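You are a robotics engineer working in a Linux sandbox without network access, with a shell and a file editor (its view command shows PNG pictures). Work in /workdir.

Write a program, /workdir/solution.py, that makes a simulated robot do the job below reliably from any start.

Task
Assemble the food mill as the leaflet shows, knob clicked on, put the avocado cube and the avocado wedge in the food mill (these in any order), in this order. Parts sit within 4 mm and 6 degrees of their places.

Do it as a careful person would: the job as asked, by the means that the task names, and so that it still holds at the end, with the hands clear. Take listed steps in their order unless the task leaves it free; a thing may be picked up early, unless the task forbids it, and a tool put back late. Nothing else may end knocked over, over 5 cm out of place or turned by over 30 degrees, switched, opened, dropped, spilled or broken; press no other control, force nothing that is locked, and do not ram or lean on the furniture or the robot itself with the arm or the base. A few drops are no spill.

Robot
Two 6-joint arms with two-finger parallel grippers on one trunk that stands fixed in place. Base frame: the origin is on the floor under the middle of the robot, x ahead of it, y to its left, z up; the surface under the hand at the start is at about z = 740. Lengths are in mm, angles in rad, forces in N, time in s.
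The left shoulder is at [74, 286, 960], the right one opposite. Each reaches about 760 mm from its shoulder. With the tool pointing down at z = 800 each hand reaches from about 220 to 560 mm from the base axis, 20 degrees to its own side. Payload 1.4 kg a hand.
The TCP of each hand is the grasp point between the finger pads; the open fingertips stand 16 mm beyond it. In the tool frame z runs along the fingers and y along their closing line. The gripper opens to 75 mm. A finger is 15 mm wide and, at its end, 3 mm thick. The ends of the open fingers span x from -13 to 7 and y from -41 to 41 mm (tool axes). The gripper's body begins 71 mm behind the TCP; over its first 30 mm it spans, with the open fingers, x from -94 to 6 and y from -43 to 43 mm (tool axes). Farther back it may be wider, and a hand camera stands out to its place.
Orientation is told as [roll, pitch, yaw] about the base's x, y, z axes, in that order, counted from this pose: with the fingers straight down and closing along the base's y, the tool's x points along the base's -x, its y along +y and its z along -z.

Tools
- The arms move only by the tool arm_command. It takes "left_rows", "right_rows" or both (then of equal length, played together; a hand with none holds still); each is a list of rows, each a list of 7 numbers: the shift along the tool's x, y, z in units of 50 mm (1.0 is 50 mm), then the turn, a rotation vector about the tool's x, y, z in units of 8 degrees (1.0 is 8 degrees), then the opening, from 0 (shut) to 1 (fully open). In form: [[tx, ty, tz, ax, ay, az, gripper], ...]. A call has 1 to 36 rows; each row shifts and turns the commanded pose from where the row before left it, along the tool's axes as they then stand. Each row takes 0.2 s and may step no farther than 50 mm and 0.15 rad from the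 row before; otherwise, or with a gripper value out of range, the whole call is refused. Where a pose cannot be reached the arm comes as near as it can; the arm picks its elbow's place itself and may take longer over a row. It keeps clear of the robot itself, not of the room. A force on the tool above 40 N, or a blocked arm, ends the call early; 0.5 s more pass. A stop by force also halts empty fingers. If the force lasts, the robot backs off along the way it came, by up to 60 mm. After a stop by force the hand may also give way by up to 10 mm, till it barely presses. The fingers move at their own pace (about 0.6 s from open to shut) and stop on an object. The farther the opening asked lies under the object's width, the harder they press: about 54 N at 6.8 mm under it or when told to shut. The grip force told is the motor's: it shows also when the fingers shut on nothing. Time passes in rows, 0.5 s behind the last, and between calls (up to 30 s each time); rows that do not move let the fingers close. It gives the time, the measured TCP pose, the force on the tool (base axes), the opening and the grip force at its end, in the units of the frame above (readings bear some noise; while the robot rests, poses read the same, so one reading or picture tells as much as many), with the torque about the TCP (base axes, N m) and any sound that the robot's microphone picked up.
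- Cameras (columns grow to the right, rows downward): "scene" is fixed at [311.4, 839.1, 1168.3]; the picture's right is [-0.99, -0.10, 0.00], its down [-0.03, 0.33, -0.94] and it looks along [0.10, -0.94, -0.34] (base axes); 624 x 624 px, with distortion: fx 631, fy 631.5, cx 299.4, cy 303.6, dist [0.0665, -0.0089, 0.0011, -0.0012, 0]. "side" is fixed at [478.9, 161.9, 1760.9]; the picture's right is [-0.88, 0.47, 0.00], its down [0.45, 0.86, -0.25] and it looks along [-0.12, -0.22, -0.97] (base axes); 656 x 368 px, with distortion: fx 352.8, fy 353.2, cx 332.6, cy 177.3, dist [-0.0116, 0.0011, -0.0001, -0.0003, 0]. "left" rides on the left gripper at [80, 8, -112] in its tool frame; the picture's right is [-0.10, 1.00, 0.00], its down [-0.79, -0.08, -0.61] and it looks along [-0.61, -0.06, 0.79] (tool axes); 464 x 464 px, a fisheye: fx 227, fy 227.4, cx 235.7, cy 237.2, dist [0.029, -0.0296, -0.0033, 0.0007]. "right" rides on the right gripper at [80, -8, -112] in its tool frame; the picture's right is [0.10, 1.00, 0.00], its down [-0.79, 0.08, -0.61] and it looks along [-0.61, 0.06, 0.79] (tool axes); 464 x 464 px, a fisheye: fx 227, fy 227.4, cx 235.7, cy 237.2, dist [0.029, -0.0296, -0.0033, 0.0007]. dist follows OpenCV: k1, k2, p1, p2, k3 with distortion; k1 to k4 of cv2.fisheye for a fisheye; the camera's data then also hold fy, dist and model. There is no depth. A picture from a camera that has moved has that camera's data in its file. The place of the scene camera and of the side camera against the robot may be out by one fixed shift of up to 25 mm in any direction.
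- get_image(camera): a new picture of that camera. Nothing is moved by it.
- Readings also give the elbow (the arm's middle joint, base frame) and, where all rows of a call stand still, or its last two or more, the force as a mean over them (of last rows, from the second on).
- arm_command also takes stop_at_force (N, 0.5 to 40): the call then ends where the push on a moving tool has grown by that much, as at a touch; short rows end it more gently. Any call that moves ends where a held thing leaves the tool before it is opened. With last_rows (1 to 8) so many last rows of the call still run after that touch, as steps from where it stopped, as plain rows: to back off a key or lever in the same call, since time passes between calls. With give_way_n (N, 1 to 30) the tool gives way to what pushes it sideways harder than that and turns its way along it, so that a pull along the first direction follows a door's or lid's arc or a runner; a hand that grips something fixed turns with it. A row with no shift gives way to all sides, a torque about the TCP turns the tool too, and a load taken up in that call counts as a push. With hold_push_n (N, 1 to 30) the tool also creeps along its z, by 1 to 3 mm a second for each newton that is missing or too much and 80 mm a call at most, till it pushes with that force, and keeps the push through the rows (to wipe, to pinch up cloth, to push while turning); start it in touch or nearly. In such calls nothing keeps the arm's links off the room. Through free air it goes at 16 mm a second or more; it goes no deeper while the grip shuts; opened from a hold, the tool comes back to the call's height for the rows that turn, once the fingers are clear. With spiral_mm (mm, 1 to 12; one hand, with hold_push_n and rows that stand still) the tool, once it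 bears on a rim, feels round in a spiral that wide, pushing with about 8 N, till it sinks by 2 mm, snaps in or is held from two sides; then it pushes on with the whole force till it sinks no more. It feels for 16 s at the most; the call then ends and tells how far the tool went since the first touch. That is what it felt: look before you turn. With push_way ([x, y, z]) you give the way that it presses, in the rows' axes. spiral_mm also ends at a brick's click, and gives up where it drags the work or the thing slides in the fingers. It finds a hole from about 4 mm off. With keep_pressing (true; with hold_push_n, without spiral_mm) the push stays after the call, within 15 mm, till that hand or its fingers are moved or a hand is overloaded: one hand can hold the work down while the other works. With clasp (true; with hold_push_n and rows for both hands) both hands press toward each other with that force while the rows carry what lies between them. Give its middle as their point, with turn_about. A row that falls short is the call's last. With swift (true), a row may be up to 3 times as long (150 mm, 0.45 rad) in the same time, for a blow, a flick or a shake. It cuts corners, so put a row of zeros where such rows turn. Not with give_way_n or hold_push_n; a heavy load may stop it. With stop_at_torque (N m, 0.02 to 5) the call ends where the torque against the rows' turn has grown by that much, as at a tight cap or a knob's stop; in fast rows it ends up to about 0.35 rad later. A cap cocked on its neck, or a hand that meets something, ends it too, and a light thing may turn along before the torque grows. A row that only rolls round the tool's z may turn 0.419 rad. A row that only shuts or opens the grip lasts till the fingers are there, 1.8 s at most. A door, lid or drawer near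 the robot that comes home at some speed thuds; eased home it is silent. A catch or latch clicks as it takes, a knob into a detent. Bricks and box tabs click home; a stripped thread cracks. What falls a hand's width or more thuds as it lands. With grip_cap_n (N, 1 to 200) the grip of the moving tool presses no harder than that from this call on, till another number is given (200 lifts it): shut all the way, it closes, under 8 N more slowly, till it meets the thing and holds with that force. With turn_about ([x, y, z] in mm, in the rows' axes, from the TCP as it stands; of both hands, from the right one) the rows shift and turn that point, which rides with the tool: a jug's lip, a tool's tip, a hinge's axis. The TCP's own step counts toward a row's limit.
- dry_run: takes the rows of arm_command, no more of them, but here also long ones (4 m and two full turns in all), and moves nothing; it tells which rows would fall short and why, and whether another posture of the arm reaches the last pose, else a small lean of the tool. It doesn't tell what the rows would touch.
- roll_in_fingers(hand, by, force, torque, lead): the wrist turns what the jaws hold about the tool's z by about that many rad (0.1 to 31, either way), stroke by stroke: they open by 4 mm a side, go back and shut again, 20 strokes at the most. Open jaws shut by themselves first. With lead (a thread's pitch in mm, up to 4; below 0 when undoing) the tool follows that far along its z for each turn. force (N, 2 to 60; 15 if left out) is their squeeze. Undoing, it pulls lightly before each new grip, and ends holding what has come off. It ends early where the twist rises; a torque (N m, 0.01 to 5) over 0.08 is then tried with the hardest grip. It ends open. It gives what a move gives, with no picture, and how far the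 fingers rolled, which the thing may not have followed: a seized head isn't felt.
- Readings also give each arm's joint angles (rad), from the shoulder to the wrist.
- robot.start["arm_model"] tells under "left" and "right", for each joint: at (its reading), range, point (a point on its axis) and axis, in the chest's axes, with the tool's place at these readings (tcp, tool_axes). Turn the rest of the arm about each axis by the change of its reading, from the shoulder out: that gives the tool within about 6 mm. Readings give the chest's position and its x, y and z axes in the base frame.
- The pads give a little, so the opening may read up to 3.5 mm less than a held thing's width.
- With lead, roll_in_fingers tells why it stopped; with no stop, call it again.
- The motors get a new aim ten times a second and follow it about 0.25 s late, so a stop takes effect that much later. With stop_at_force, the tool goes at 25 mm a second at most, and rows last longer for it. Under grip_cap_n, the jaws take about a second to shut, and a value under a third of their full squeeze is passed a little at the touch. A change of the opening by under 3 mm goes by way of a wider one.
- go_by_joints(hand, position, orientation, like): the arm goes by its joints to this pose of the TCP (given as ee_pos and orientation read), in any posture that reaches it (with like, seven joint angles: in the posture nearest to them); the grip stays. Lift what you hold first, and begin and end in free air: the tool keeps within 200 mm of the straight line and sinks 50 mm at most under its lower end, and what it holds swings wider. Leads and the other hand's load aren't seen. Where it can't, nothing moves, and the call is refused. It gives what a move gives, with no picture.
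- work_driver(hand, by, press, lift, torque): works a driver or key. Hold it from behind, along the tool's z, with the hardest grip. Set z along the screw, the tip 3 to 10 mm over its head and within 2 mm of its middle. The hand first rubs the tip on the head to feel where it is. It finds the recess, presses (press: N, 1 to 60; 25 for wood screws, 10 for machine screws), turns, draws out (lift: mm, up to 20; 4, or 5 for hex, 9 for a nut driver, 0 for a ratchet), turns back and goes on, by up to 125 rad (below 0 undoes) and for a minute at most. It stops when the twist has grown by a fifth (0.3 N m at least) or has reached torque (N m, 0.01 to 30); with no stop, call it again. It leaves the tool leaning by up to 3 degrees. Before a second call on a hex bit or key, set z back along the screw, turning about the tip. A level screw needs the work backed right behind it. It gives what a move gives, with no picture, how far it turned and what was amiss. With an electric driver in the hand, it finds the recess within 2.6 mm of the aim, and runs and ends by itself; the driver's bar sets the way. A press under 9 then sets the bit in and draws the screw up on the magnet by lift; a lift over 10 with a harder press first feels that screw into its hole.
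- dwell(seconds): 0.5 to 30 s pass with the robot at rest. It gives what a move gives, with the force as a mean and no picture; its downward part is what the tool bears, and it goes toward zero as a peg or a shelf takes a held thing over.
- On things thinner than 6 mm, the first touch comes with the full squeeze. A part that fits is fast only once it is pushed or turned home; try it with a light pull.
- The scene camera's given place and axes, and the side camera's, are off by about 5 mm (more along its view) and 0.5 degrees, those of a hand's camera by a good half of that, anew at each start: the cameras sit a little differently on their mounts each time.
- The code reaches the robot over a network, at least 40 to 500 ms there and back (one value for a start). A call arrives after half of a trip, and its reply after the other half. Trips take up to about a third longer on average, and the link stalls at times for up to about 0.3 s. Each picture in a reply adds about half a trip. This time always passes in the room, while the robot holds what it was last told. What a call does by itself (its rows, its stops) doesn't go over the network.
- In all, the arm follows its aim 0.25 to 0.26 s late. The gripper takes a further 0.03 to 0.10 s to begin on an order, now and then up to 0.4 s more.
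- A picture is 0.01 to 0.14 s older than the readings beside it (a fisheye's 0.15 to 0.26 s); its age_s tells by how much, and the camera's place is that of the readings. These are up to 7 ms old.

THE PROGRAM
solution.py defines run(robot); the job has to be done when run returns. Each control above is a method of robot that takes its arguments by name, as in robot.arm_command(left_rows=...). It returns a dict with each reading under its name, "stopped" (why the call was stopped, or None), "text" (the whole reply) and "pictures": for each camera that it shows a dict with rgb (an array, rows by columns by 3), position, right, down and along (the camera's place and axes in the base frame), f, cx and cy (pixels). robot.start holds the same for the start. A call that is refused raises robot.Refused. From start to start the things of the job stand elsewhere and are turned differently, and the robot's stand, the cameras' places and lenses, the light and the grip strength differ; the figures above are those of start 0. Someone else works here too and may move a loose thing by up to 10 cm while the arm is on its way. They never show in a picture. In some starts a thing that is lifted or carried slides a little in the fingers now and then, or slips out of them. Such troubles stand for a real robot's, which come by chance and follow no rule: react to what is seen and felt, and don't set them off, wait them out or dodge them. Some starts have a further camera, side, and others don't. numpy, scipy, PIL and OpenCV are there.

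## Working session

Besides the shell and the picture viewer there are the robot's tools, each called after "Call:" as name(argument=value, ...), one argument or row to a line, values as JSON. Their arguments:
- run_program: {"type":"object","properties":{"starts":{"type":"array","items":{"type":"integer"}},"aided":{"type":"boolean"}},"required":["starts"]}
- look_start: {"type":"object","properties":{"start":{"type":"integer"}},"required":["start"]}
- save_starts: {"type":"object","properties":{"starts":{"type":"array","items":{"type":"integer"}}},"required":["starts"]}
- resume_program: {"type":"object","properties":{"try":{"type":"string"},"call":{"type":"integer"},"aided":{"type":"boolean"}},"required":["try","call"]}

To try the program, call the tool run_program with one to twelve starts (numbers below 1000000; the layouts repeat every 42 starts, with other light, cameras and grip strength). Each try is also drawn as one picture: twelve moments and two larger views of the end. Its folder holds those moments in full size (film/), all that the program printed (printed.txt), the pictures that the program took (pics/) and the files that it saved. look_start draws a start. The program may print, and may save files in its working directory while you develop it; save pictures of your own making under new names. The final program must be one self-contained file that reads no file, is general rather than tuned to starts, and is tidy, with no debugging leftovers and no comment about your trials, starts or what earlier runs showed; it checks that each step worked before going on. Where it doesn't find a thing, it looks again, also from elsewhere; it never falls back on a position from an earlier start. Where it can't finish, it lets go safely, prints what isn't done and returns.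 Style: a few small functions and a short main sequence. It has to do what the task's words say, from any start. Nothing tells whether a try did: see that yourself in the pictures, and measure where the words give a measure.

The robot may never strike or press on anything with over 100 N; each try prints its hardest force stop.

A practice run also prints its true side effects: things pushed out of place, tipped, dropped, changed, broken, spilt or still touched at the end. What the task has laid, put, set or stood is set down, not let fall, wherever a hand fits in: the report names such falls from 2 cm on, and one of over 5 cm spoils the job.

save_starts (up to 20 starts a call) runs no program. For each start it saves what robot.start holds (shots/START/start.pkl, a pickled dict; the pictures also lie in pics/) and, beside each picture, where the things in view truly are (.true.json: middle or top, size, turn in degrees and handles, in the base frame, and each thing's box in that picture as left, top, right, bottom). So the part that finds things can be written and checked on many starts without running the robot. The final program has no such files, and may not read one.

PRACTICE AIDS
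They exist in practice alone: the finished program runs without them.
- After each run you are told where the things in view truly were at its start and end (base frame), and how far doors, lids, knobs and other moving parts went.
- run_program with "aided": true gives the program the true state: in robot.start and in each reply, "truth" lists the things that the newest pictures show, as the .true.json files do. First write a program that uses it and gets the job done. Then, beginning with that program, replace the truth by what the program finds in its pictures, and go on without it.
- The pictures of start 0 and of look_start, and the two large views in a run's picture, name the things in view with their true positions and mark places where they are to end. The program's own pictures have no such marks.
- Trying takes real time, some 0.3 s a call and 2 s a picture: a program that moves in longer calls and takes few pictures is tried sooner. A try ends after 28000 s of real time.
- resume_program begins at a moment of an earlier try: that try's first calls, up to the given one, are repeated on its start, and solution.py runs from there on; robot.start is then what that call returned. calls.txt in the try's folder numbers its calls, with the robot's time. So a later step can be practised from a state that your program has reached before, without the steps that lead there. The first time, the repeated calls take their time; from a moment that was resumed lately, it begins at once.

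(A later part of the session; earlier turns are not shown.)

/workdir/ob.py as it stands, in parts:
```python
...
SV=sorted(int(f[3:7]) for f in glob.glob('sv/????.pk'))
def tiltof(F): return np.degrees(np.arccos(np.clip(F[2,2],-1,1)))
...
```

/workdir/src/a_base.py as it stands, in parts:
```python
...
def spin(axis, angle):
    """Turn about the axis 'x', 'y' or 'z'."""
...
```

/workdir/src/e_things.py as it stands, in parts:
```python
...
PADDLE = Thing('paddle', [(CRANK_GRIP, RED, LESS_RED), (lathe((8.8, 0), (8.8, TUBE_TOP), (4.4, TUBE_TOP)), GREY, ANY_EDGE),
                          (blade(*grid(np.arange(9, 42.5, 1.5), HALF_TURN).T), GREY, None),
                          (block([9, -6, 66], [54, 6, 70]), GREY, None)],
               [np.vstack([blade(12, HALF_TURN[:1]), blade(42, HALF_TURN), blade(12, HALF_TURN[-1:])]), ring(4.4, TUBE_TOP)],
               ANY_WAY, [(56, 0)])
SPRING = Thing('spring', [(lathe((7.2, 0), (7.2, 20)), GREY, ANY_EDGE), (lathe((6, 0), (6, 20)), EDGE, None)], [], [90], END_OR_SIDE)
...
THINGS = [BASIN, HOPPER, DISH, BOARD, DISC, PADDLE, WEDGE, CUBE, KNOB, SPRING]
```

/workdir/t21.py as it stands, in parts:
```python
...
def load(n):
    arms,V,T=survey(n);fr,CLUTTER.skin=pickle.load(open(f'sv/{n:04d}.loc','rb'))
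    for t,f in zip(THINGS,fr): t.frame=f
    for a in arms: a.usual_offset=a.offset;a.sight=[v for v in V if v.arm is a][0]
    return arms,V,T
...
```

```bash
cd /workdir; cat src/g_room.py src/h_arm.py src/i_plan.py
```

```text
# ---------------------------------------------------------------- what stands in the way

def clutter(volume, known):
    """Points on top of whatever else hides the counter, on the leaflets, and over the neighbours' low things."""
    places, pictures = counter_grid(3), []
    for view in volume.views:
        colour, free = colours(view), depth_picture(view, places[volume.counter]) < 1e4
        free &= cv2.erode(depth_picture(view, known), np.ones((11, 11))) == 1e4
        pictures.append(weighted(1 - colour[..., WOOD] * (1 - colour[..., YELLOW]), view.clear * free))
    solid = np.mean([blend(volume.views, pictures, counter_grid(3, z))[..., 0] for z in TABLE + np.arange(0, 80, 10)], 0) > 0.45
    places[ndimage.binary_dilation(ndimage.binary_opening(solid & volume.counter, np.ones((5, 5))), iterations=2), 2] = TABLE + 86
    places[volume.behind > 0, 2] = TABLE + 1.4 * volume.behind[volume.behind > 0]
    places[:, ~ndimage.binary_dilation(volume.counter.any(0), iterations=12), 2] = TABLE + 25
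    places = places[places[..., 2] > TABLE]
    return places[cKDTree(known[:, :2]).query(places[:, :2], distance_upper_bound=5)[0] > 5]


class Relief:
    """The height of a cloud of points seen from above, widened by each of some margins."""
    CELL = 1.5

    def __init__(self, points, margins=(2, 4.5, 7.5, 12)):
        self.low = points[:, :2].min(0) - 30
        cells = ((points[:, :2] - self.low) / self.CELL).astype(int)
        top = np.full(cells.max(0) + 20, TABLE, np.float32)
        np.maximum.at(top, tuple(cells.T), points[:, 2].astype(np.float32))
        discs = [cv2.getStructuringElement(cv2.MORPH_ELLIPSE, (2 * round(margin / self.CELL) + 1,) * 2) for margin in margins]
        self.layers = np.dstack([cv2.dilate(top, disc) for disc in discs])

    def headroom(self, frames, body):
        """How far a body stays above the relief at each of these poses, for each margin."""
        flat, out = frames.reshape(-1, 4, 4).astype(np.float32), [np.zeros((0, self.layers.shape[2]))]
        for first in range(0, len(flat), 200):
            points = apply(flat[first:first + 200], body.astype(np.float32))
            i, j = (np.clip((points[..., n] - self.low[n]) / self.CELL, 0, self.layers.shape[n] - 1).astype(np.int32) for n in (0, 1))
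            out.append((points[..., 2:] - self.layers[i, j]).min(1))
        return np.vstack(out).reshape(frames.shape[:-2] + self.layers.shape[2:])

    def crowding(self, frames, body):
        """A cost that grows as the body comes near the relief; inf where it touches."""
        room = self.headroom(frames, body)
        return np.where(room[..., 0] > 0.8, rising(room, 2.5, 0) @ [3, 3, 1, 0.4][:room.shape[-1]], np.inf)


def skins(things):
    return np.vstack([np.zeros((0, 3))] + [apply(thing.frame, thing.skin) for thing in things if thing.frame is not None])


def obstacles(*but):
    return skins(thing for thing in THINGS + [CLUTTER] if thing not in but)


CLUTTER = Shape([(np.zeros((1, 3)), None, None)])
CLUTTER.frame = np.eye(4)
# ---------------------------------------------------------------- the arms

EASY = np.array([[-1.2, -0.9, 1.1, -0.9, 1.1, -0.9], [1.8, 1.4, 2.5, 1.1, 2.04, 0.9]])
HARD = np.array([[-2.0, -1.4, 0.5, -1.4, 0.3, -1.95], [2.6, 1.9, 2.9, 1.38, 2.84, 1.95]])
STIFFNESS = np.array([80e3, 80e3, 80e3, 10e3, 10e3, 10e3])  # N mm / rad
CAMERA = np.array([80.0, 0.0, -112.0])
HAND_BALLS = np.array([[-4, 11, -4, 29], [-4, -11, -4, 29], [0, 31, -50, 23], [0, -31, -50, 23], [-34, 0, -34, 42],
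                       [-80, 22, -63, 35], [-80, -22, -63, 35], [-35, 0, -150, 55], [95, 0, -119, 29]])


def slide(start, end, shares):
    """Poses on the straight way between two poses."""
    return start @ nudge(np.outer(shares, six(inv(start) @ end)))


def gap(a, b):
    """How far two poses are apart: mm and degrees."""
    way = six(inv(a) @ b)
    return norm(way[..., :3], axis=-1), norm(way[..., 3:], axis=-1)


def trunk_gap(tools):
    """How far a hand stays from the trunk's platform and from the shoulders that stand on it."""
    x, y, z = np.moveaxis(apply(tools, HAND_BALLS[:, :3]), -1, 0)
    platform = np.hypot(np.maximum(x - 156, 0), np.maximum(z - 850, 0))
    return np.min(np.minimum(platform, np.hypot(x - 41, np.abs(y) - 300) - 69) - HAND_BALLS[:, 3], -1)


class Arm:
    """Its true joint angles are the readings q plus offset; aim is the pose that it was last told.
    load is the thing in its fingers, and hold that thing's pose in the tool's frame."""

    def __init__(self, robot, name):
        self.robot, self.name, self.side = robot, name, 1 if name == 'right' else -1
        self.offset = self.usual_offset = np.zeros(6)
        self.opening, self.load, self.hold, self.other = 75.0, None, None, None
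        self.read(robot.start)
        self.aim = forward(self.side, self.q)
        self.mount = self.stated = inv(self.aim) @ picture_frame(robot.start['pictures'][name])

    def read(self, reply):
        turn = Rotation.from_euler('xyz', reply[self.name + '_orientation']).as_matrix()
        self.q = inverse(self.side, pose(reply[self.name + '_ee_pos'], turn) @ spin('y', np.pi))
        self.width, self.reply = reply[self.name + '_width'], reply
        self.correct(self.offset)

    def correct(self, offset):
        self.offset, self.tool = offset, forward(self.side, self.q + offset)
        if self.load:
            self.load.frame = self.tool @ self.hold

    def strain(self, tools):
        """A cost that grows toward the joints' limits and the robot's own body; inf beyond them."""
        q = inverse(self.side, tools)
        near = (22 - trunk_gap(forward(self.side, q - self.offset))[..., None]) / 25
        over = np.concatenate([((q[..., None, :] - EASY) / (HARD - EASY)).max(-2), near], -1)
        return np.where((over < 1).all(-1), 2 * np.sum(np.maximum(over, 0) ** 2, -1) + 0.4 * (q[..., 1] - 0.4) ** 2, np.inf)

    def rows(self, aims):
        steps = six(inv(np.array([self.aim, *aims[:-1]])) @ aims) / [50, 50, 50, 8, 8, 8]
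        return {self.name + '_rows': [[*step, self.opening / 75] for step in steps.tolist()]}

    def can_follow(self, aims):
        return 'short' not in self.robot.dry_run(**self.rows(aims[::-(len(aims) // 36 + 1)][::-1]))['text']

    def send(self, aims, **how):
        for first in range(0, len(aims), 36):
            self.read(self.robot.arm_command(**self.rows(aims[first:first + 36]), **how))
            self.aim = aims[first:first + 36][-1]
            if self.reply['stopped'] or 'out of reach' in self.reply['text']:
                self.aim = forward(self.side, self.q)
                raise Trouble(f"the {self.name} arm stopped: {self.reply['stopped'] or 'out of reach'}")

    def shift(self, target):
        """Straight to a pose, allowing for the sag that the arm has now; gives how far above it the hand stays."""
        end = target @ inv(self.tool) @ self.aim
        count = int(max(np.divide(gap(self.aim, end), [8, 4]))) + 1
        self.send(slide(self.aim, end, np.minimum(np.arange(1, count + 3) / count, 1)))
        return self.tool[2, 3] - target[2, 3]

    def push(self, forces):
        """Bear harder on what the hand touches, by each of these forces in turn."""
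        tips = forward(self.side, self.q + np.vstack([np.zeros(6), 1e-4 * np.eye(6)]))[:, :3, 3]
        torques = np.asarray(forces) @ (1e4 * (tips[1:] - tips[0])).T
        self.send(forward(self.side, inverse(self.side, self.aim) + torques / STIFFNESS))

    def set_fingers(self, opening, force=200):
        self.opening = opening
        self.send(np.array([self.aim] * 6), grip_cap_n=force)

    def swing(self, path, step):
        """The aims along a path of true joint angles."""
        path = np.vstack([np.linspace(a, b, 8, endpoint=False) for a, b in zip(path, path[1:])] + [path[-1]])
        tools = forward(self.side, path)
        run = np.r_[0, np.cumsum(np.max(np.divide(gap(tools[:-1], tools[1:]), [[step], [6.5]]), 0))]
        marks = np.linspace(0, run[-1], int(run[-1]) + 2)
        return forward(self.side, np.stack([np.interp(marks, run, column) for column in path.T], -1) - self.offset)

    def route(self, target):
        """The aims that lead straight up, over everything in an arch, and straight down to a pose."""
        body, ceiling = hand_skin(max(self.width, self.opening))[::2], Relief(obstacles(self.load), [26])
        body = np.vstack([body, apply(self.hold, self.load.skin[::len(self.load.skin) // 300 + 1])]) if self.load else body

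        def free(tools):
            lowest = (tools[..., 2, :3] @ body.T).min(-1) + tools[..., 2, 3]
            return (ceiling.headroom(tools, body)[..., 0] > 22) & (lowest > TABLE + (45 if self.load else 120)) & (trunk_gap(tools) > 20)

        ends = []
        for end in (self.tool, target):
            column = lifted(end, np.arange(0, 200, 5.0))
            last = (free(column[:-1]) | np.isnan(inverse(self.side, column[1:])).any(1) | (np.arange(39) == 38)
                    | (np.isinf(self.strain(column[1:])) & np.isfinite(self.strain(column[:-1])))).argmax()
            ends.append(inverse(self.side, column[np.r_[0, :last + 1]]))
        line, raises = np.linspace(ends[0][-1], ends[1][-1], 30), np.outer(np.arange(0, 0.7, 0.025), [0, -1, 0, 0, 0, 0])
        need = free(forward(self.side, line[:, None] + raises)).argmax(1)
        need = np.minimum(np.maximum.accumulate(need), np.maximum.accumulate(need[::-1])[::-1])
        arch = line + raises[1] * ndimage.uniform_filter1d(ndimage.maximum_filter1d(need, 5).astype(float), 5)[:, None]
        legs = [(np.vstack([ends[0], arch[:1]]), 15), (arch, 25 if self.load else 35), (np.vstack([arch[-1:], ends[1][::-1]]), 15)]
        aims = np.vstack([self.swing(*leg)[1:] for leg in legs])
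        return np.vstack([slide(self.aim, aims[0], [0.33, 0.67]), aims, aims[[-1, -1]]])

    def travel(self, target):
        self.correct(self.usual_offset)
        self.send(self.route(target))

    def park(self):
        self.travel(pointing([290, -400 * self.side, 1000], -0.3 * self.side, 0.25))

    def look(self, play=0.0):
        view = View(self.robot.get_image(camera=self.name)['pictures'][self.name], self, play)
        mask_hands(view, (view.tool, self.width))
        self.q = view.q
        self.correct(self.offset)
        return view
# ---------------------------------------------------------------- choosing grips and poses

def grips(spots, pads, headings=range(0, 360, 10), pitches=np.r_[-40:70:5, 70:150:10]):
    """Tool poses in a thing's frame that bring one of the pads (tool frame) to one of its spots."""
    heading, pitch, i, j = grid(headings, pitches, range(len(spots)), range(len(pads))).T
    return pointing(np.array(spots)[i], np.radians(heading), np.radians(pitch)) @ pose(-np.array(pads)[j])


def end_grips(thing, pads):
    """Tool poses that take a round thing by its two ends."""
    return pose(thing.middle) @ spin('x', np.pi / 2) @ grips([(0, 0, 0)], pads, [0, 180], range(0, 360, 10))


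class Handling:
    """How a thing is gripped (poses, opening, force) and how far the fingers must rise to clear it; what it sits
    on in the mill and how high; and from what height on it must be within a tolerance of its way in.
    doubt is a cost on the grips that each arm has tried."""

    def __init__(self, thing, poses, opening, force, clear, base=None, seat=0, entry=RIM, tolerance=3):
        self.thing, self.poses, self.opening, self.force, self.clear = thing, np.vstack(poses), opening, force, clear
        self.base, self.seat, self.entry, self.tolerance = base, seat, entry, tolerance
        self.doubt = np.zeros((2, len(self.poses)))


BRINK, TIP, PAD, DEEP = (0, 0, 16), (0, 0, 12), (-1, 0, 9), (-4, 0, 4)
SLOPES = range(-40, 65, 10)
STEPS = [
    Handling(HOPPER, [grips([(102, 0, 61)], [DEEP], [0, 180])], 37, 200, 22, BASIN, 36, 18, 2),
    Handling(DISC, [grips([(0, 0, 96)], [DEEP]), grips([(0, 0, 72)], [PAD], pitches=range(50, 150, 10))], 21, 200, 25, HOPPER, SEAT, 16, 2),
    Handling(PADDLE, [grips([(0, 0, 44), (0, 0, 54)], [DEEP])], 32, 200, 55, DISC, 5, POST_TOP - 5, 1.2),
    Handling(SPRING, [grips([(0, 0, 16.5)], [TIP]), end_grips(SPRING, [TIP])], 30, 20, 18, DISC, 5 + TUBE_TOP, POST_TOP - 5 - TUBE_TOP, 1.5),
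    Handling(KNOB, [grips([(0, 0, 12)], [PAD, TIP]), grips([(0, 0, 7)], [PAD], pitches=range(100, 270, 10)), end_grips(KNOB, [PAD, TIP, BRINK])],
             37, 200, 18, DISC, 94, POST_TOP - 94, 1.4),
    Handling(WEDGE, [grips([(0, -7, 16), (0, 7, 16)], [PAD], [90, 270], SLOPES)], 36, 12, 22),
    Handling(CUBE, [grips([(0, 0, 16)], [PAD], range(0, 360, 90), SLOPES)], 39, 12, 22)]


def span(thing, grip):
    """How thick a thing is between the pads."""
    x, y, z = apply(inv(grip), thing.skin).T
    return np.ptp(y[(np.abs(x + 2) < 9) & (np.abs(z - 6) < 9)])


def hold_costs(arms, step, poses, frames, rise, crowding):
    """For each pose of a thing, each arm and each grip: how awkward it is to hold it there and to go straight up by rise."""
    tools, hand = frames[:, None] @ poses, hand_skin(step.opening)
    _, firsts, tilts = np.unique(np.round(frames[:, 2, :3], 3) + 0, axis=0, return_index=True, return_inverse=True)
    own = np.array([Relief(apply(frames[i], step.thing.skin), (2, 4.5)).crowding(tools[i], hand) for i in firsts])
    own = own[tilts.ravel()] + 4 * tools[..., 2, 1] ** 2 + 0.5 * tools[..., 2, 2] + 0.5
    cost, alive = np.full(own.shape + (len(arms),), np.inf), np.isfinite(own)
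    cost[alive] = np.stack([np.maximum(arm.strain(tools[alive]), arm.strain(lifted(tools[alive], rise))) for arm in arms], -1)
    alive = np.isfinite(cost).any(-1)
    cost[alive] += (own[alive] + crowding(tools[alive], hand))[:, None]
    return cost.swapaxes(1, 2)


def resting_poses(thing):
    """Poses in which a thing can be put down on the way: at the roomiest spot of each stretch of the counter."""
    spots = grid(np.arange(270, 500, 15), np.arange(-260, 260, 13), [TABLE]).reshape(-1, 5, 8, 3).swapaxes(0, 1).reshape(5, -1, 3)
    room = cKDTree(obstacles(thing)[::3, :2]).query(spots[..., :2])[0]
    spots = spots[range(5), room.argmax(1)][room.max(1) > min(thing.size + 8, room.max() - 1)]
    tilt, roll = np.radians(thing.rests).T
    turns = (spin('z', np.radians(np.arange(0, 360, 30)))[:, None] @ spin('y', tilt) @ spin('z', roll)).reshape(-1, 4, 4)
    points = apply(turns, thing.skin[::3])
    return (pose(spots[:, None] - np.c_[points.mean(1)[:, :2], points[..., 2].min(1)]) @ turns).reshape(-1, 4, 4)


def detour(arms, step, start, goal_costs, crowding):
    """Cost, arm, grip and resting pose of the best move after which a thing can be gripped anew."""
    firsts, seconds = np.argsort(start.min(0))[:60], np.isfinite(goal_costs).any((0, 1))
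    rests = resting_poses(step.thing)
    costs = start[:, firsts] + hold_costs(arms, step, step.poses[firsts], rests, 60, crowding)
    best = np.argsort(costs.min((1, 2)))[:300]
    rests, costs = rests[best], costs[best]
    onward = hold_costs(arms, step, step.poses[seconds], rests, 60, crowding) + goal_costs.min(0)[:, seconds]
    costs += onward.min((1, 2), keepdims=True, initial=30) + (5 if step.base else 12)
    rest, side, grip = np.unravel_index(costs.argmin(), costs.shape)
    return costs.min(), side, firsts[grip], rests[rest]


def plan(arms, step):
    """The best arm, grip and goal, and whether that goal is in the mill or a place to rest on the way."""
    goals, goal_costs = (seat_goals if step.base else avocado_goals)(arms, step)
    crowding = Relief(obstacles(step.thing)).crowding
    start = hold_costs(arms, step, step.poses, step.thing.frame[None], 60, crowding)[0] + step.doubt
    direct = start + goal_costs
    goal, side, grip = np.unravel_index(direct.argmin(), direct.shape)
    options = [(direct.min(), side, grip, goals[goal])]
    if direct.min() > 7:
        options.append(detour(arms, step, start, goal_costs, crowding))
    cost, side, grip, goal = best = min(options, key=lambda option: option[0])
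    if np.isinf(cost) or np.isinf(goal_costs.min()):
        raise Trouble(f'no grip brings the {step.thing.name} to its place')
    step.doubt[side] += 2 * (gap(step.poses[grip], step.poses)[1] < 25)
    return arms[side], step.poses[grip], goal, best is options[0], cost


def seat(step, yaw=0.0):
    """A part's pose in the mill, upright on what it sits on."""
    return pose(apply(step.base.frame, step.seat * UP[None])[0]) @ spin('z', yaw)


def seat_goals(arms, step):
    """A part's poses in the mill, and the cost of holding it there for each pose, arm and grip."""
    goals = seat(step, np.radians(np.arange(0, 360, 10)))
    costs = hold_costs(arms, step, step.poses, goals, step.entry + 40, Relief(obstacles(step.thing)).crowding)
    if step.thing is HOPPER:  # its handle must not overhang what is still to be fetched
        waiting = cKDTree(skins(later.thing for later in STEPS[1:])[:, :2])
        costs += 5 * rising(waiting.query(apply(goals, np.array([[135, 0, 0]]))[:, :, :2])[0], 130, 20)[..., None]
    return goals, costs


def drop_heights(world, tools, hand):
    """How far above these poses a hand has to stay."""
    return np.maximum(2 - world.headroom(tools, hand)[..., 1], 0)


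def avocado_goals(arms, step):
    """The same for poses in which a piece of avocado touches the hopper's inside; low ones cost least."""
    around, out, yaw, tilt = grid(range(0, 360, 15), [27, 32, 37], [70, 90, 110], [0, 17, 34]).T
    goals = (pose(DISC.frame[:3, 3]) @ spin('z', np.radians(around)) @ pose(np.outer(out, [1, 0, 0]))
             @ spin('z', np.radians(yaw)) @ spin('x', -np.radians(tilt)))
    goals = (goals[:, None] @ spin('z', np.array([0, np.pi])) @ pose(-step.thing.middle)).reshape(-1, 4, 4)
    world = Relief(obstacles(step.thing), [1.5, 4.5])
    heights = 1 - world.headroom(goals, step.thing.skin[::3])[:, 0]
    goals, heights = lifted(goals, heights)[heights < 48], heights[heights < 48]

    def drop(tools, hand):
        height = drop_heights(world, tools, hand)
        return np.where(height < 30, height / 5 + np.maximum(height - 12, 0), np.inf)

    return goals, hold_costs(arms, step, step.poses, goals, step.entry, drop) + heights[:, None, None] / 5 - 5


def arm_skin(side, tool, width):
    """Points on a hand, and along the middle of the arm."""
    joints = np.array([frame[:3, 3] for frame in links(side, inverse(side, tool))[1:4]])
    return np.vstack([apply(tool, hand_skin(width)), along(joints, 15)])


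def viewpoints(arm, spot, tools):
    """Poses from which an arm sees a spot over the mill from the side, while the other hand is at these poses: best first."""
    draws = np.random.default_rng(0).uniform([-np.pi, 0.3, 180, -1.7, -0.05, -0.7], [np.pi, 0.9, 320, 1.7, 0.5, 0.7], (30000, 6))
    bearing, slope, distance, roll, up, across = draws.T
    views = (pointing(spot, bearing, np.pi / 2 - slope) @ pose(-np.outer(distance, UP)) @ spin('z', roll)
             @ spin('x', across) @ spin('y', -up) @ pose(-CAMERA))
    crosswise = np.abs(np.sin(bearing - azimuth(spot - apply(tools[0], CAMERA[None])[0])))
    sights = np.vstack([apply(BASIN.frame, ring(78, 95, 12)), spot + ring(15, 0, 6), spot + ring(15, 25, 6)])
    hidden = 1 - sample(arm.sight.clear, arm.sight.project(apply(arm.sight.tool @ inv(views), sights))).mean(1)
    cost = arm.strain(views) + distance / 50 + 6 * (1 - crosswise) + 4 * np.abs(slope - 0.5) + 20 * hidden
    order = np.argsort(cost)[:min(2500, np.isfinite(cost).sum())]
    views, cost, hand = views[order], cost[order], hand_skin(arm.opening)[::5]
    busy = cKDTree(np.vstack([arm_skin(-arm.side, tool, 40) for tool in tools]))
    cost += 20 * rising(busy.query(apply(views, hand), distance_upper_bound=80)[0].min(1), 70, 25)
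    cost += 30 * rising(Relief(obstacles(), [20]).headroom(views, hand)[:, 0], 40, 10)
    return views[np.argsort(cost)[:min(30, np.sum(cost < 20))]]
```

```bash
cd /workdir; cat src/j_look.py src/k_steps.py; echo ------; cat t20.py; echo ------; cat t21.py; echo -----; cat ob.py; echo ----; cat sh.py; ls sv runs
```

```text
# ---------------------------------------------------------------- looking

SURVEY = [  # for the left hand: x, y, heading, pitch, roll
    (300, 330, 0, -10, 0), (290, 120, -20, -10, 0), (430, 0, -40, 20, 0), (545, 40, -25, 30, 0),
    (550, 140, -15, 30, -80), (540, 360, 10, 22, 0), (400, 290, 70, 20, 0), (380, 380, -80, 20, 0)]
FIRM, UPRIGHT, TILTED = np.array([[0.3, 0.3, 0.3, 0.1, 0.1, 0.5], [4, 4, 3, 0.1, 0.1, 6], [4, 4, 3, 6, 6, 6]])
HELD = np.array([2, 0.4, 2, 0.7, 4, 0.7])


def tour(arms):
    """Pictures from all over the counter, one arm after the other."""
    views = []
    for arm in arms:
        for x, y, *angles in SURVEY:
            heading, pitch, roll = np.radians(angles)
            arm.travel(pointing([x, -arm.side * y, 945], -arm.side * heading, pitch) @ spin('z', arm.side * roll))
            views.append(arm.look(0.3))
        arm.park()
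    return views


def calibrate(arms):
    """Learn where the cameras sit, the counter's colour, and how far the joints are from their readings."""
    arms[1].park()
    views, atlas = tour(arms), Atlas()
    for arm in arms:
        own = [view for view in views if view.arm is arm]
        for view in own:
            mask_hands(view)
        arm.mount, arm.wood, arm.sight = find_mount(own[2:6]), wood_tone(own), own[0]
        for view in own:
            view.correct(view.error)
            mask_hands(view, (view.tool, view.width))
            atlas.add(view, 30)
    atlas.adjust([8, 4, 2, 1, 0.7])
    atlas.anchor()
    atlas.adjust([6, 4, 2, 1, 0.7, 0.5, 0.5])
    for arm in arms:
        arm.usual_offset = np.median([view.error for view in views if view.arm is arm], 0)
        arm.correct(arm.usual_offset)
    return views


def locate(views):
    volume = Volume(views)
    for thing in THINGS:
        thing.frame, share = find(thing, volume, TABLE + np.array([0, 4, 12] if thing.size < 70 else [0]))
    CLUTTER.skin = clutter(volume, skins(THINGS))


def cover(view, *but):
    """Points on all that may hide something in a view: the things and the other hand."""
    other = view.arm.other
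    hand = np.vstack([finger_skins(other.width, 1.2), block([-94, -45, -100], [6, 45, -62])])
    return np.vstack([obstacles(CLUTTER, *but), apply(other.tool, hand)])


def best_move(things, views, moves):
    """The one of these moves that puts the things' outlines on the views' edges best; small ones are preferred."""
    centre = things[0].centre
    drift = norm(apply(moves, centre[None])[:, 0] - centre, axis=1) + norm(six(moves)[:, 3:], axis=1) / 2
    score = -0.003 * len(views) * drift
    for view in views:
        depth, outlines = depth_picture(view, cover(view)), []
        for thing in things:
            points, ways, edges = np.hsplit(thing.outline(view, thing.frame), 3)
            outlines.append(np.hstack([apply(thing.frame, points), ways @ thing.frame[:3, :3].T, edges]))
        outline = np.vstack(outlines)
        outline = outline[visible(view, outline[:, :3], depth)]
        if len(outline) > 10:
            score += edge_score(view, moves, outline[::len(outline) // 150 + 1])
    return moves[score.argmax()]


def shifts(way, sideways, lengthways=0.0):
    """Moves across a direction and along it, up to these distances."""
    steps = [np.arange(-reach, reach + 0.1, 1.5) for reach in (lengthways, sideways, sideways)]
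    return pose(grid(*steps) @ np.linalg.svd(way[None])[2])


def relocate(view, move):
    """Take it that a view's hand truly is where this move brings it."""
    view.correct(inverse(view.arm.side, move @ view.tool) - view.q)
    view.arm.correct(view.error)


def observe(spreads, views, reaches=(5, 4, 3, 2, 1.5)):
    """Fit things, each with how far it may be off, and the views to each other; a held thing is off in the tool's axes.
    Gives the share of each thing's outline that showed where it should."""
    things, count = list(spreads), len(spreads)
    holders = {view.arm.load: j for j, view in enumerate(views)}
    pivots = [views[holders[thing]].tool @ pose(PAD) if thing in holders else pose(thing.centre) for thing in things]
    centre, starts = things[0].centre, [inv(pivot) @ thing.frame for pivot, thing in zip(pivots, things)]

    def drift(x, j):
        return about(centre, nudge(x[..., 6 * (count + j):][..., :6]))

    def moved(x, i):
        frame = pivots[i] @ nudge(x[..., 6 * i:6 * i + 6]) @ starts[i]
        return drift(x, holders[things[i]]) @ frame if things[i] in holders else frame

    spread = np.r_[np.ravel(list(spreads.values())), np.outer([view.play for view in views], [1, 1, 1, 0.12, 0.12, 0.12]).ravel()]
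    x, hits, counts = fit(things, views, lambda x, i, j: inv(drift(x, j)) @ moved(x, i), spread, reaches,
                          [cover(view, *things) for view in views])
    for j, view in enumerate(views):
        relocate(view, drift(x, j))
    for i, thing in enumerate(things):
        thing.frame = moved(x, i)
        if thing in holders:
            arm = views[holders[thing]].arm
            arm.hold = inv(arm.tool) @ thing.frame
    return dict(zip(things, hits.sum(1) / (counts.sum(1) + 5)))
# ---------------------------------------------------------------- handling

def pick(arm, step, grip):
    thing, views = step.thing, []
    arm.opening = step.opening
    arm.travel(lifted(thing.frame @ grip, step.clear + 45))
    for reach, heights in (((15, 0), [step.clear + 20, step.clear]), ((1.5, 18), [8, 0]), ((0, 3), [])):
        views.append(arm.look())
        thing.frame = best_move([thing], views[-1:], shifts(thing.centre - views[0].eye, *reach)) @ thing.frame
        share = observe({thing: UPRIGHT if thing.frame[2, 2] > 0.9999 else TILTED}, views)[thing]
        if share < 0.4:
            raise Trouble(f'the {thing.name} is not where it was')
        views[-1].play = 0.6
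        for height in heights:
            arm.shift(lifted(thing.frame @ grip, height))
    arm.set_fingers(0, step.force)
    if not step.width - 7 < arm.width < step.width + 4:
        raise Trouble(f'the fingers missed the {thing.name}')
    arm.load, arm.hold = thing, nudge(six(inv(arm.tool) @ thing.frame @ grip) * [1, 0, 1, 0, 1, 0]) @ inv(grip)
    for _ in range(3):
        arm.shift(lifted(arm.tool, 10))


def let_go(arm, step):
    arm.load = None
    arm.set_fingers(step.opening)
    top = lifted(arm.tool, step.clear + 15)
    arm.shift(lifted(arm.tool, 12))
    arm.shift(top)


def mill_parts(step):
    """The parts that are in the mill before this one."""
    return [BASIN] + [earlier.thing for earlier in STEPS[:min(STEPS.index(step), 5)]]


def post_watcher(arm, spot, tools):
    """Bring the other hand's camera to where it sees this one's work from the side."""
    for view in viewpoints(arm.other, spot, tools):
        aims = arm.other.route(view)
        if arm.other.can_follow(aims):
            return arm.other.send(aims)
    raise Trouble('the free hand finds no place to watch from')


def register(arm, step, views, first):
    thing, mill = step.thing, mill_parts(step)
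    if first:
        for view in views:
            relocate(view, inv(best_move(mill, [view], shifts(UP, 12))))
    return observe({thing: HELD * (1 if first else 0.4) * [1, 1, 1, 1, min(1, (thing.size / 60) ** 1.5), 1], **{part: FIRM * first for part in mill}}, views)


def watch(arm, step, first=False):
    """Bring what is known of the held thing and of both hands' places at the mill up to date."""
    return register(arm, step, [arm.look(3 if first else 1), arm.other.look(3 if first else 0.3)], first)


def align(arm, step, goal):
    """Come down until the held thing is just over its way in."""
    for attempt in range(3):
        for heights in ([25, 14], [8, 4]):
            for height in heights:
                arm.shift(lifted(goal, step.entry + height) @ inv(arm.hold))
            watch(arm, step)
        if norm((step.thing.frame - goal)[:2, 3]) < step.tolerance * (1 + attempt / 3):
            return
        arm.shift(lifted(arm.tool, 36))
    raise Trouble(f'the {step.thing.name} does not come over its place')


def lower(arm, step, goal, start):
    for height in np.linspace(start, -2, int(start / 12) + 3)[1:]:
        if arm.shift(lifted(goal, height) @ inv(arm.hold)) > 6:
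            break


def press(arm, step):
    start = arm.aim
    for k in range(8):
        arm.push(np.outer([0.5, 1, 1, 1], -4 * UP))
        note('push', 4 * k + 4, arm.tool[:3, 3], force(arm), tr(KNOB), tr(DISC), tr(SPRING))
    arm.send(slide(arm.aim, start, np.linspace(0.1, 1, 10)))
    note('back', arm.tool[:3, 3], force(arm), tr(KNOB), tr(DISC), tr(SPRING))


def insert(arm, step, goal):
    thing = step.thing
    tools = lifted(goal @ inv(arm.hold), np.linspace(0, step.entry + 40, 4))
    arm.travel(tools[-1])
    post_watcher(arm, goal[:3, 3] + step.entry * UP, tools)
    watch(arm, step, True)
    align(arm, step, goal)
    lower(arm, step, goal, step.entry + 4)
    watch(arm, step)
    if thing is KNOB:
        press(arm, step)
        watch(arm, step)
    let_go(arm, step)
    observe({thing: TILTED / 2, **{part: 0 * FIRM for part in mill_parts(step)}}, [arm.look(2), arm.other.look(0.3)])
    arm.other.park()


def bring(arms, step):
    goals, costs = (seat_goals if step.base else avocado_goals)(arms, step)
    side, grip, goal, final, cost = plan(arms, step, goals, costs)
    arm = arms[side]
    pick(arm, step, grip)
    insert(arm, step, goal)
    arm.park()


def run(robot):
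    arms = [Arm(robot, 'left'), Arm(robot, 'right')]
    arms[0].other, arms[1].other = arms[1], arms[0]
    locate(calibrate(arms))
    for step in STEPS:
        bring(arms, step)
------
# locate on saved surveys; caches frames
from ob import *
from multiprocessing import Pool
def job(n):
    cv2.setNumThreads(1)
    arms,V,T=survey(n);t0=time.time()
    for t in THINGS: t.frame=None
    CLUTTER.skin=np.zeros((1,3));vol=Volume(V);sh={}
    for t in THINGS: t.frame,sh[t]=find(t,vol,TABLE+np.array([0,4,12] if t.size<70 else [0]))
    CLUTTER.skin=clutter(vol,skins(THINGS));M=align_truth(T)
    pickle.dump(([t.frame for t in THINGS],CLUTTER.skin),open(f'sv/{n:04d}.loc','wb'))
    return f'{n:4d} '+' '.join(f"{t.name.split()[-1][:3]}{sh[t]:.2f}/{norm(t.centre-apply(M,np.array([T[t]['centre']],float))[0]):.0f}"+(f"t{tiltof(t.frame):.0f}({T[t]['tilt']})" if T[t]['tilt']>5 or tiltof(t.frame)>5 else '') for t in THINGS)+f' {time.time()-t0:.0f}s'
if __name__=='__main__':
    with Pool(2) as p:
        for l in p.imap(job,[int(a) for a in sys.argv[1:]] or SV): print(l,flush=True)
------
# offline planner test
from ob import *
from multiprocessing import Pool
def load(n):
    arms,V,T=survey(n);fr,CLUTTER.skin=pickle.load(open(f'sv/{n:04d}.loc','rb'))
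    for t,f in zip(THINGS,fr): t.frame=f
    for a in arms: a.usual_offset=a.offset;a.sight=[v for v in V if v.arm is a][0]
    return arms,V,T
def desc(tool): return f"h{np.degrees(azimuth(-tool[:3, 0])):.0f}p{np.degrees(np.arctan2(-tool[2, 0], -tool[2, 2])):.0f}"
def job(n):
    cv2.setNumThreads(1);arms,V,T=load(n);out=f'{n:4d}';t0=time.time()
    for st in STEPS:
        out+=' | '+st.thing.name.split()[-1][:3];st.doubt[:]=0
        for k in range(3):
            try: arm,grip,goal,final,cost=plan(arms,st)
            except Trouble as e:
                goals,costs=(seat_goals if st.base else avocado_goals)(arms,st);out+=f' FAIL({costs.min():.1f})';st.thing.frame=goals[0];break
            out+=f" {arm.name[0].upper()}{desc(goal@grip)} {cost:.1f}"+('' if final else '>');st.thing.frame=goal
            if final: break
    return out+f' {time.time()-t0:.0f}s'
if __name__=='__main__':
    with Pool(2) as p:
        for l in p.imap(job,[int(a) for a in sys.argv[1:]] or SV): print(l,flush=True)
-----
from dev import *
NAMES=dict(zip([t.name for t in THINGS],['yellow pudding basin','mill hopper','blue tasting dish','oak peg board','sieve disc','crank paddle','avocado wedge','avocado cube','lock knob','coil spring']))
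BY={t.name:t for t in THINGS}
def unpack(d,arms):
    v=View.__new__(View);v.__dict__.update(d);v.arm=arms[d['arm']=='right'];v.rgb=cv2.imdecode(d['rgb'],-1);v.clear=cv2.imdecode(d['clear'],-1);return v
def restore(S):
    arms=[Arm.__new__(Arm),Arm.__new__(Arm)]
    for t,f in zip(THINGS,S['frames']): t.frame=f
    CLUTTER.skin=S['clutter']
    for a,d,o in zip(arms,S['arms'],arms[::-1]):
        a.__dict__.update(d);a.other=o;a.load=BY.get(d['load']);a.sight=d.get('sight') and unpack(d['sight'],arms)
        if 'tool' not in d: a.correct(a.offset)
    return arms
def obs(run,k):
    S,sp,V,T=pickle.load(open(f'runs/{run}/o{k:03d}.pk','rb'));arms=restore(S)
    return arms,{BY[n]:s for n,s in sp.items()},[unpack(v,arms) for v in V],{t:T.get(NAMES[t.name]) for t in THINGS}
def state(run,n=None):
    if n is None: n=max(int(f.split('state')[1][:-3]) for f in glob.glob(f'runs/{run}/state*.pk'))
    return restore(pickle.load(open(f'runs/{run}/state{n}.pk','rb')))
def rectified(view,centre,half=100,size=800):
    """upright pinhole picture towards centre"""
    z=unit(centre-view.eye);x=unit(np.cross(z,UP));y=np.cross(z,x);u=np.linspace(-half,half,size)
    P=centre+u[None,:,None]*x+u[:,None,None]*y
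    im=cv2.remap(view.rgb,view.project(P).astype(np.float32),None,cv2.INTER_CUBIC);d=norm(centre-view.eye)
    def proj(p): q=p-view.eye;return (np.stack([q@x,q@y],-1)/(q@z)[...,None]*d+half)*(size-1)/2/half
    return im,proj
def dots(im,p,col=(0,255,0),r=3):
    for u in p: cv2.circle(im,(int(u[0]*4),int(u[1]*4)),r,col,-1,cv2.LINE_AA,2)
def survey(name):
    S,V,T=pickle.load(open(name if '/' in str(name) else f'sv/{int(name):04d}.pk','rb'));arms=restore(S)
    return arms,[unpack(v,arms) for v in V],{t:T.get(NAMES[t.name]) for t in THINGS}|{n:t for n,t in T.items() if n not in NAMES.values()}
SV=sorted(int(f[3:7]) for f in glob.glob('sv/????.pk'))
def tiltof(F): return np.degrees(np.arccos(np.clip(F[2,2],-1,1)))
def align_truth(T):
    """rigid planar map from truth to the survey's frame"""
    A=np.array([T[t]['centre'][:2] for t in (BASIN,DISH,DISC,CUBE,WEDGE)]);B=np.array([t.centre[:2] for t in (BASIN,DISH,DISC,CUBE,WEDGE)])
    a,b=A-A.mean(0),B-B.mean(0);ang=np.arctan2((a[:,0]*b[:,1]-a[:,1]*b[:,0]).sum(),(a*b).sum())
    return pose([*B.mean(0),0])@spin('z',ang)@pose([*-A.mean(0),0])
----
import sys,cv2,numpy as np
from sheet import sheet
run=sys.argv[1];idx=eval(sys.argv[2]);cols=int(sys.argv[3]) if len(sys.argv)>3 else 2;sc=float(sys.argv[4]) if len(sys.argv)>4 else 1
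sheet([cv2.imread(f'runs/{run}/o{i:03d}.jpg')[...,::-1] for i in idx],cols,scale=sc)
runs:
004_start2
005_start2
006_start4
007_start2
008_start126
008_start47
008_start50
008_start51
008_start58
008_start59
008_start65
008_start67
008_start69
008_start73
008_start77
008_start86
009_start2
009_start4
010_start0
010_start2
011_start3
011_start6
012_start3
012_start6
013_start0
014_start18
014_start3
015_start18
015_start3
016_start18
017_start18
018_start18

sv:
0003.cl
0003.loc
0003.pk
0006.cl
0006.loc
0006.pk
0018.cl
0018.loc
0018.pk
0047.cl
0047.loc
0047.pk
0050.cl
0050.loc
0050.pk
0051.cl
0051.loc
0051.pk
0058.cl
0058.loc
0058.pk
0059.cl
0059.loc
0059.pk
0065.cl
0065.loc
0065.pk
0067.cl
0067.loc
0067.pk
0069.cl
0069.loc
0069.pk
0073.cl
0073.loc
0073.pk
0077.cl
0077.loc
0077.pk
0086.cl
0086.loc
0086.pk
0126.cl
0126.loc
0126.pk
```

```bash
cd /workdir; export OMP_NUM_THREADS=1 OPENBLAS_NUM_THREADS=1; cat dev.py; cat q8.py; cat sheet.py; sed -i 's/ANY_WAY, \[(56, 0)\])/ANY_WAY, [(55, 28)])/' src/e_things.py; python3 - <<'E'
from ob import *
for n in SV:
    fr,cl=pickle.load(open(f'sv/{n:04d}.loc','rb'))
    F=fr[THINGS.index(PADDLE)];u=F[2,:3]
    print(n,round(tiltof(F)),round(np.degrees(np.arctan2(u[1],-u[0]))))
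F=spin('y',np.radians(55))@spin('z',np.radians(28));u=F[2,:3];print(np.degrees(np.arctan2(u[1],-u[0])))
E
```

```text
import glob,pickle,json,time,sys
for f in sorted(glob.glob('/workdir/src/*.py')): exec(compile(open(f).read(),f,'exec'))
from sheet import sheet,lab
np.set_printoptions(precision=2,suppress=True,linewidth=200)
def picframe(p):
    return pose(p['position'],Rotation.from_matrix(np.array([p['right'],p['down'],p['along']]).T).as_matrix())
def readframe(r,h): return pose(r[h+'_ee_pos'],Rotation.from_euler('xyz',r[h+'_orientation']).as_matrix())@spin('y',np.pi)
def draw(view,items,size=464,pad=12,g=1,centre=None,r=None,text=''):
    D=depth_picture(view,np.vstack([np.zeros((0,3))]+[apply(f,s.skin) for s,f in items if isinstance(s,Shape)]))
    P=[apply(f,s.outline(view,f,2.0)[:,:3] if isinstance(s,Shape) else s) for s,f in items]
    P=[view.project(p[visible(view,p,D)] if isinstance(s,Shape) else p) for p,(s,f) in zip(P,items)]
    A=np.vstack(P) if sum(map(len,P)) else np.array([[0,0],[464,464.]])
    c=(A.min(0)+A.max(0))/2 if centre is None else np.array(centre,float);r=r or min(232,(A.max(0)-A.min(0)).max()/2+pad);k=size/2/r
    M=np.array([[k,0,size/2-k*c[0]],[0,k,size/2-k*c[1]]])
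    im=cv2.warpAffine((255*(view.rgb/255.)**g).astype(np.uint8),M,(size,size),flags=cv2.INTER_CUBIC)
    for p,col in zip(P,[(0,255,0),(0,80,255),(255,0,255),(0,255,255),(255,255,0),(255,0,0),(255,255,255)]*3):
        for u in p@M[:,:2].T+M[:,2]: cv2.circle(im,(int(u[0]*4),int(u[1]*4)),3,col,-1,cv2.LINE_AA,2)
    return lab(im,text)
from t21 import *
def showrelief(R,T={},M=np.eye(4)):
    h=R.layers[...,0];im=cv2.applyColorMap(np.clip((h-740)*2.2,0,255).astype(np.uint8),cv2.COLORMAP_JET)[...,::-1].copy()
    for n,t in T.items():
        if isinstance(n,str) and 'size' in t and 'centre' in t and t['size'][0]<100:
            c=apply(M,np.array([t['centre']],float))[0]
            cv2.circle(im,(int((c[1]-R.low[1])/1.5),int((c[0]-R.low[0])/1.5)),int(t['size'][0]/3),(255,255,255),1)
    return im[::-1,::-1]
if __name__=='__main__':
  ims=[]
  for n in [int(a) for a in sys.argv[1:]] or SV:
    arms,V,T=load(n);R=Relief(np.vstack([obstacles(),[[150,-520,740],[760,520,740]]]))
    ims.append(lab(cv2.resize(showrelief(R,T,align_truth(T)),None,fx=.62,fy=.62,interpolation=cv2.INTER_AREA),str(n)))
  sheet(ims,4 if len(ims)>9 else 3)
import pickle,sys,cv2,numpy as np
def sheet(ims,cols=4,out='v/a.png',scale=1):
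    ims=[cv2.resize(i,None,fx=scale,fy=scale,interpolation=cv2.INTER_CUBIC) if scale!=1 else i for i in ims]
    h=max(i.shape[0] for i in ims);w=max(i.shape[1] for i in ims)
    ims=[np.pad(i,((0,h-i.shape[0]),(0,w-i.shape[1]),(0,0))) for i in ims]
    while len(ims)%cols: ims.append(np.zeros_like(ims[0]))
    cv2.imwrite(out,np.vstack([np.hstack(ims[i:i+cols]) for i in range(0,len(ims),cols)])[...,::-1])
def lab(i,t):
    i=np.ascontiguousarray(i).copy();cv2.putText(i,str(t),(3,14),0,0.5,(0,255,255),1);return i
if __name__=='__main__':
    L=pickle.load(open(sys.argv[1]+'/log.pkl','rb'))['log']
    idx=eval(sys.argv[2]); c=eval(sys.argv[3]) if len(sys.argv)>3 else (0,464,0,464); sc=float(sys.argv[4]) if len(sys.argv)>4 else 1
    ims=[lab(cv2.resize(L[i]['pic']['rgb'][c[0]:c[1],c[2]:c[3]],None,fx=sc,fy=sc,interpolation=cv2.INTER_CUBIC),f"{i} {L[i]['tag']}") for i in idx]
    sheet(ims,cols=int(sys.argv[5]) if len(sys.argv)>5 else 4)
3 2 4
6 2 31
18 2 18
47 2 10
50 55 28
51 62 23
58 56 29
59 68 42
65 54 27
67 49 34
69 56 29
73 55 28
77 2 -3
86 2 6
126 49 34
28.000000000000004
```

View /workdir/start0/pics/000_scene.png

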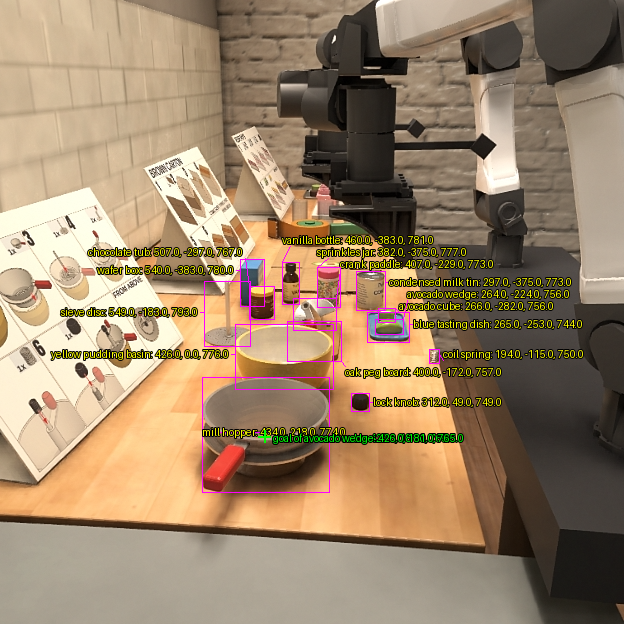

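```bash
cd /workdir; export OMP_NUM_THREADS=1 OPENBLAS_NUM_THREADS=1; time python3 t20.py; time python3 t21.py
```

```text
   3 bas0.85/1 hop0.75/2 dis0.66/2 boa0.51/3 dis0.82/1 pad0.85/1 wed0.85/2 cub0.92/1 kno0.93/1 spr0.56/1 47s
   6 bas0.78/2 hop0.68/2 dis0.73/1 boa0.55/4 dis0.83/1 pad0.80/1 wed0.86/2 cub0.87/1 kno0.85/2t24(0) spr0.42/2 45s
  18 bas0.77/2 hop0.79/2 dis0.77/0 boa0.51/4 dis0.77/1 pad0.81/2 wed0.85/2 cub0.87/1 kno0.57/3t40(0) spr0.56/1 46s
  47 bas0.88/1 hop0.75/1 dis0.77/0 boa0.62/5 dis0.84/1 pad0.82/1 wed0.91/2 cub0.88/2 kno0.84/1t76(85) spr0.68/2 38s
  50 bas0.84/2 hop0.82/1 dis0.80/1 boa0.71/6 dis0.86/1 pad0.75/1t55(57) wed0.91/2 cub0.87/1 kno0.70/1t4(143) spr0.56/0 43s
  51 bas0.84/1 hop0.84/2 dis0.85/1 boa0.69/6 dis0.81/1 pad0.65/1t62(65) wed0.93/2 cub0.90/2 kno0.94/2 spr0.51/1 45s
  58 bas0.87/1 hop0.85/2 dis0.71/1 boa0.71/6 dis0.87/2 pad0.74/1t56(57) wed0.90/2 cub0.93/2 kno0.92/1 spr0.62/1 44s
  59 bas0.88/2 hop0.82/1 dis0.81/1 boa0.65/5 dis0.83/2 pad0.61/2t68(71) wed0.92/2 cub0.87/2 kno0.93/1t5(0) spr0.70/1 50s
  65 bas0.84/1 hop0.80/2 dis0.77/2 boa0.67/6 dis0.81/1 pad0.63/1t54(57) wed0.90/3 cub0.86/2 kno0.93/2 spr0.74/2t93(90) 48s
  67 bas0.88/1 hop0.75/1 dis0.69/0 boa0.64/4 dis0.86/0 pad0.74/1t49(50) wed0.84/2 cub0.92/2 kno0.91/2t20(0) spr0.53/2 45s
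  69 bas0.79/2 hop0.74/1 dis0.70/2 boa0.53/4 dis0.79/2 pad0.66/1t56(57) wed0.90/2 cub0.88/1 kno0.85/1t10(180) spr0.60/2 51s
  73 bas0.86/1 hop0.79/1 dis0.65/3 boa0.70/6 dis0.83/1 pad0.73/1t55(57) wed0.77/1 cub0.91/2 kno0.93/1 spr0.58/1 44s
  77 bas0.91/1 hop0.83/1 dis0.85/1 boa0.64/6 dis0.83/1 pad0.80/0 wed0.88/1 cub0.84/1 kno0.93/1 spr0.68/1 40s
  86 bas0.87/1 hop0.79/1 dis0.76/1 boa0.62/7 dis0.82/1 pad0.84/0 wed0.86/2 cub0.84/2 kno0.92/1t18(0) spr0.53/1 49s
 126 bas0.78/1 hop0.78/0 dis0.90/1 boa0.59/7 dis0.82/2 pad0.72/1t49(50) wed0.85/2 cub0.84/2 kno0.93/1 spr0.68/1 38s
   3 | hop Lh-120p10 0.4 | dis Rh30p35 0.2 | pad Rh50p20 0.5 | spr Rh50p20 0.5 | kno Rh50p20 0.3 | wed FAIL(2.5) | cub Rh90p40 21.3> Lh-105p7 2.4 26s
   6 | hop Lh30p10 0.2 | dis Rh50p30 0.2 | pad Lh-30p15 0.5 | spr Rh50p30 0.6 | kno Lh70p-30 1.0 | wed FAIL(2.7) | cub Rh60p30 19.9> Lh-45p20 0.7 26s
  18 | hop Lh40p25 0.2 | dis Rh40p35 0.3 | pad Lh-30p25 0.6 | spr Lh-30p20 0.6 | kno Rh-20p-25 5.7> Lh-30p20 0.1 | wed Lh-105p24 5.0 | cub Lh-30p10 3.9 50s
  47 | hop Lh70p-20 0.5 | dis Rh50p35 0.3 | pad Lh-70p20 0.6 | spr Lh20p20 0.6 | kno Lh-30p10 6.2> Rh70p70 0.4 | wed Lh-45p6 2.8 | cub Lh30p10 2.7 54s
  50 | hop Lh-60p5 0.0 | dis Rh40p20 0.1 | pad Lh-30p55 3.8 | spr Lh-50p45 0.9 | kno Rh40p25 0.5 | wed Rh90p24 4.0 | cub Rh-0p0 5.0 21s
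  51 | hop Lh-50p5 0.0 | dis Rh40p35 0.3 | pad Rh50p70 3.9 | spr Lh-30p20 0.5 | kno Lh-70p40 0.5 | wed Lh-60p14 6.1 | cub Rh30p20 1.2 20s
  58 | hop Lh40p15 0.1 | dis Rh50p35 0.2 | pad Rh90p45 10.8> Rh50p55 3.8 | spr Rh50p40 0.7 | kno Lh20p30 0.3 | wed FAIL(2.5) | cub Lh30p20 0.3 29s
  59 | hop Lh-40p10 1.5 | dis Rh30p25 0.1 | pad Rh81p14 12.3> Lh-60p50 3.7 | spr Rh30p30 0.6 | kno Rh60p40 0.8 | wed Rh45p13 5.0 | cub Rh60p17 4.1 22s
  65 | hop Lh-50p10 0.1 | dis Rh80p35 0.3 | pad FAIL(0.1) | spr FAIL(0.4) | kno Rh70p40 0.5 | wed Rh-0p-4 3.8 | cub Rh105p7 2.5 37s
  67 | hop Lh40p20 0.6 | dis Lh-30p15 0.1 | pad Rh90p55 4.0 | spr Lh-30p15 0.5 | kno Rh50p30 2.0 | wed Lh-60p17 4.7 | cub Lh-0p-30 20.5> Rh30p23 1.2 23s
  69 | hop Lh-70p20 0.7 | dis Rh30p40 0.4 | pad Rh0p45 3.4 | spr Rh30p40 0.7 | kno Rh30p35 0.4 | wed Lh-30p33 5.1 | cub Rh60p30 2.1 14s
  73 | hop Lh-130p10 0.2 | dis Rh10p35 0.3 | pad Rh70p65 3.9 | spr Rh50p20 0.9 | kno Rh50p20 0.1 | wed Lh-0p16 3.4 | cub Lh-90p30 10.0 25s
  77 | hop Lh-40p15 0.3 | dis Rh30p40 0.3 | pad Rh80p40 0.3 | spr Rh30p30 0.6 | kno Rh0p50 2.1 | wed Rh-0p34 5.5 | cub Rh60p20 0.5 20s
  86 | hop Lh-30p10 0.3 | dis Rh40p35 0.3 | pad Rh40p35 0.6 | spr Rh80p10 8.9> Lh-30p30 0.6 | kno Lh-30p35 0.2 | wed Rh-85p-13 9.0 | cub Rh-15p30 2.8 30s
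 126 | hop Lh-90p5 1.2 | dis Rh40p25 0.2 | pad Rh90p50 3.5 | spr Rh-70p-40 2.0 | kno Lh-10p40 0.3 | wed Rh-10p14 4.7 | cub Rh75p0 10.5 23s
real	5m52.939s
user	10m33.475s
sys	0m21.457s

real	3m35.261s
user	6m41.611s
sys	0m9.828s
```

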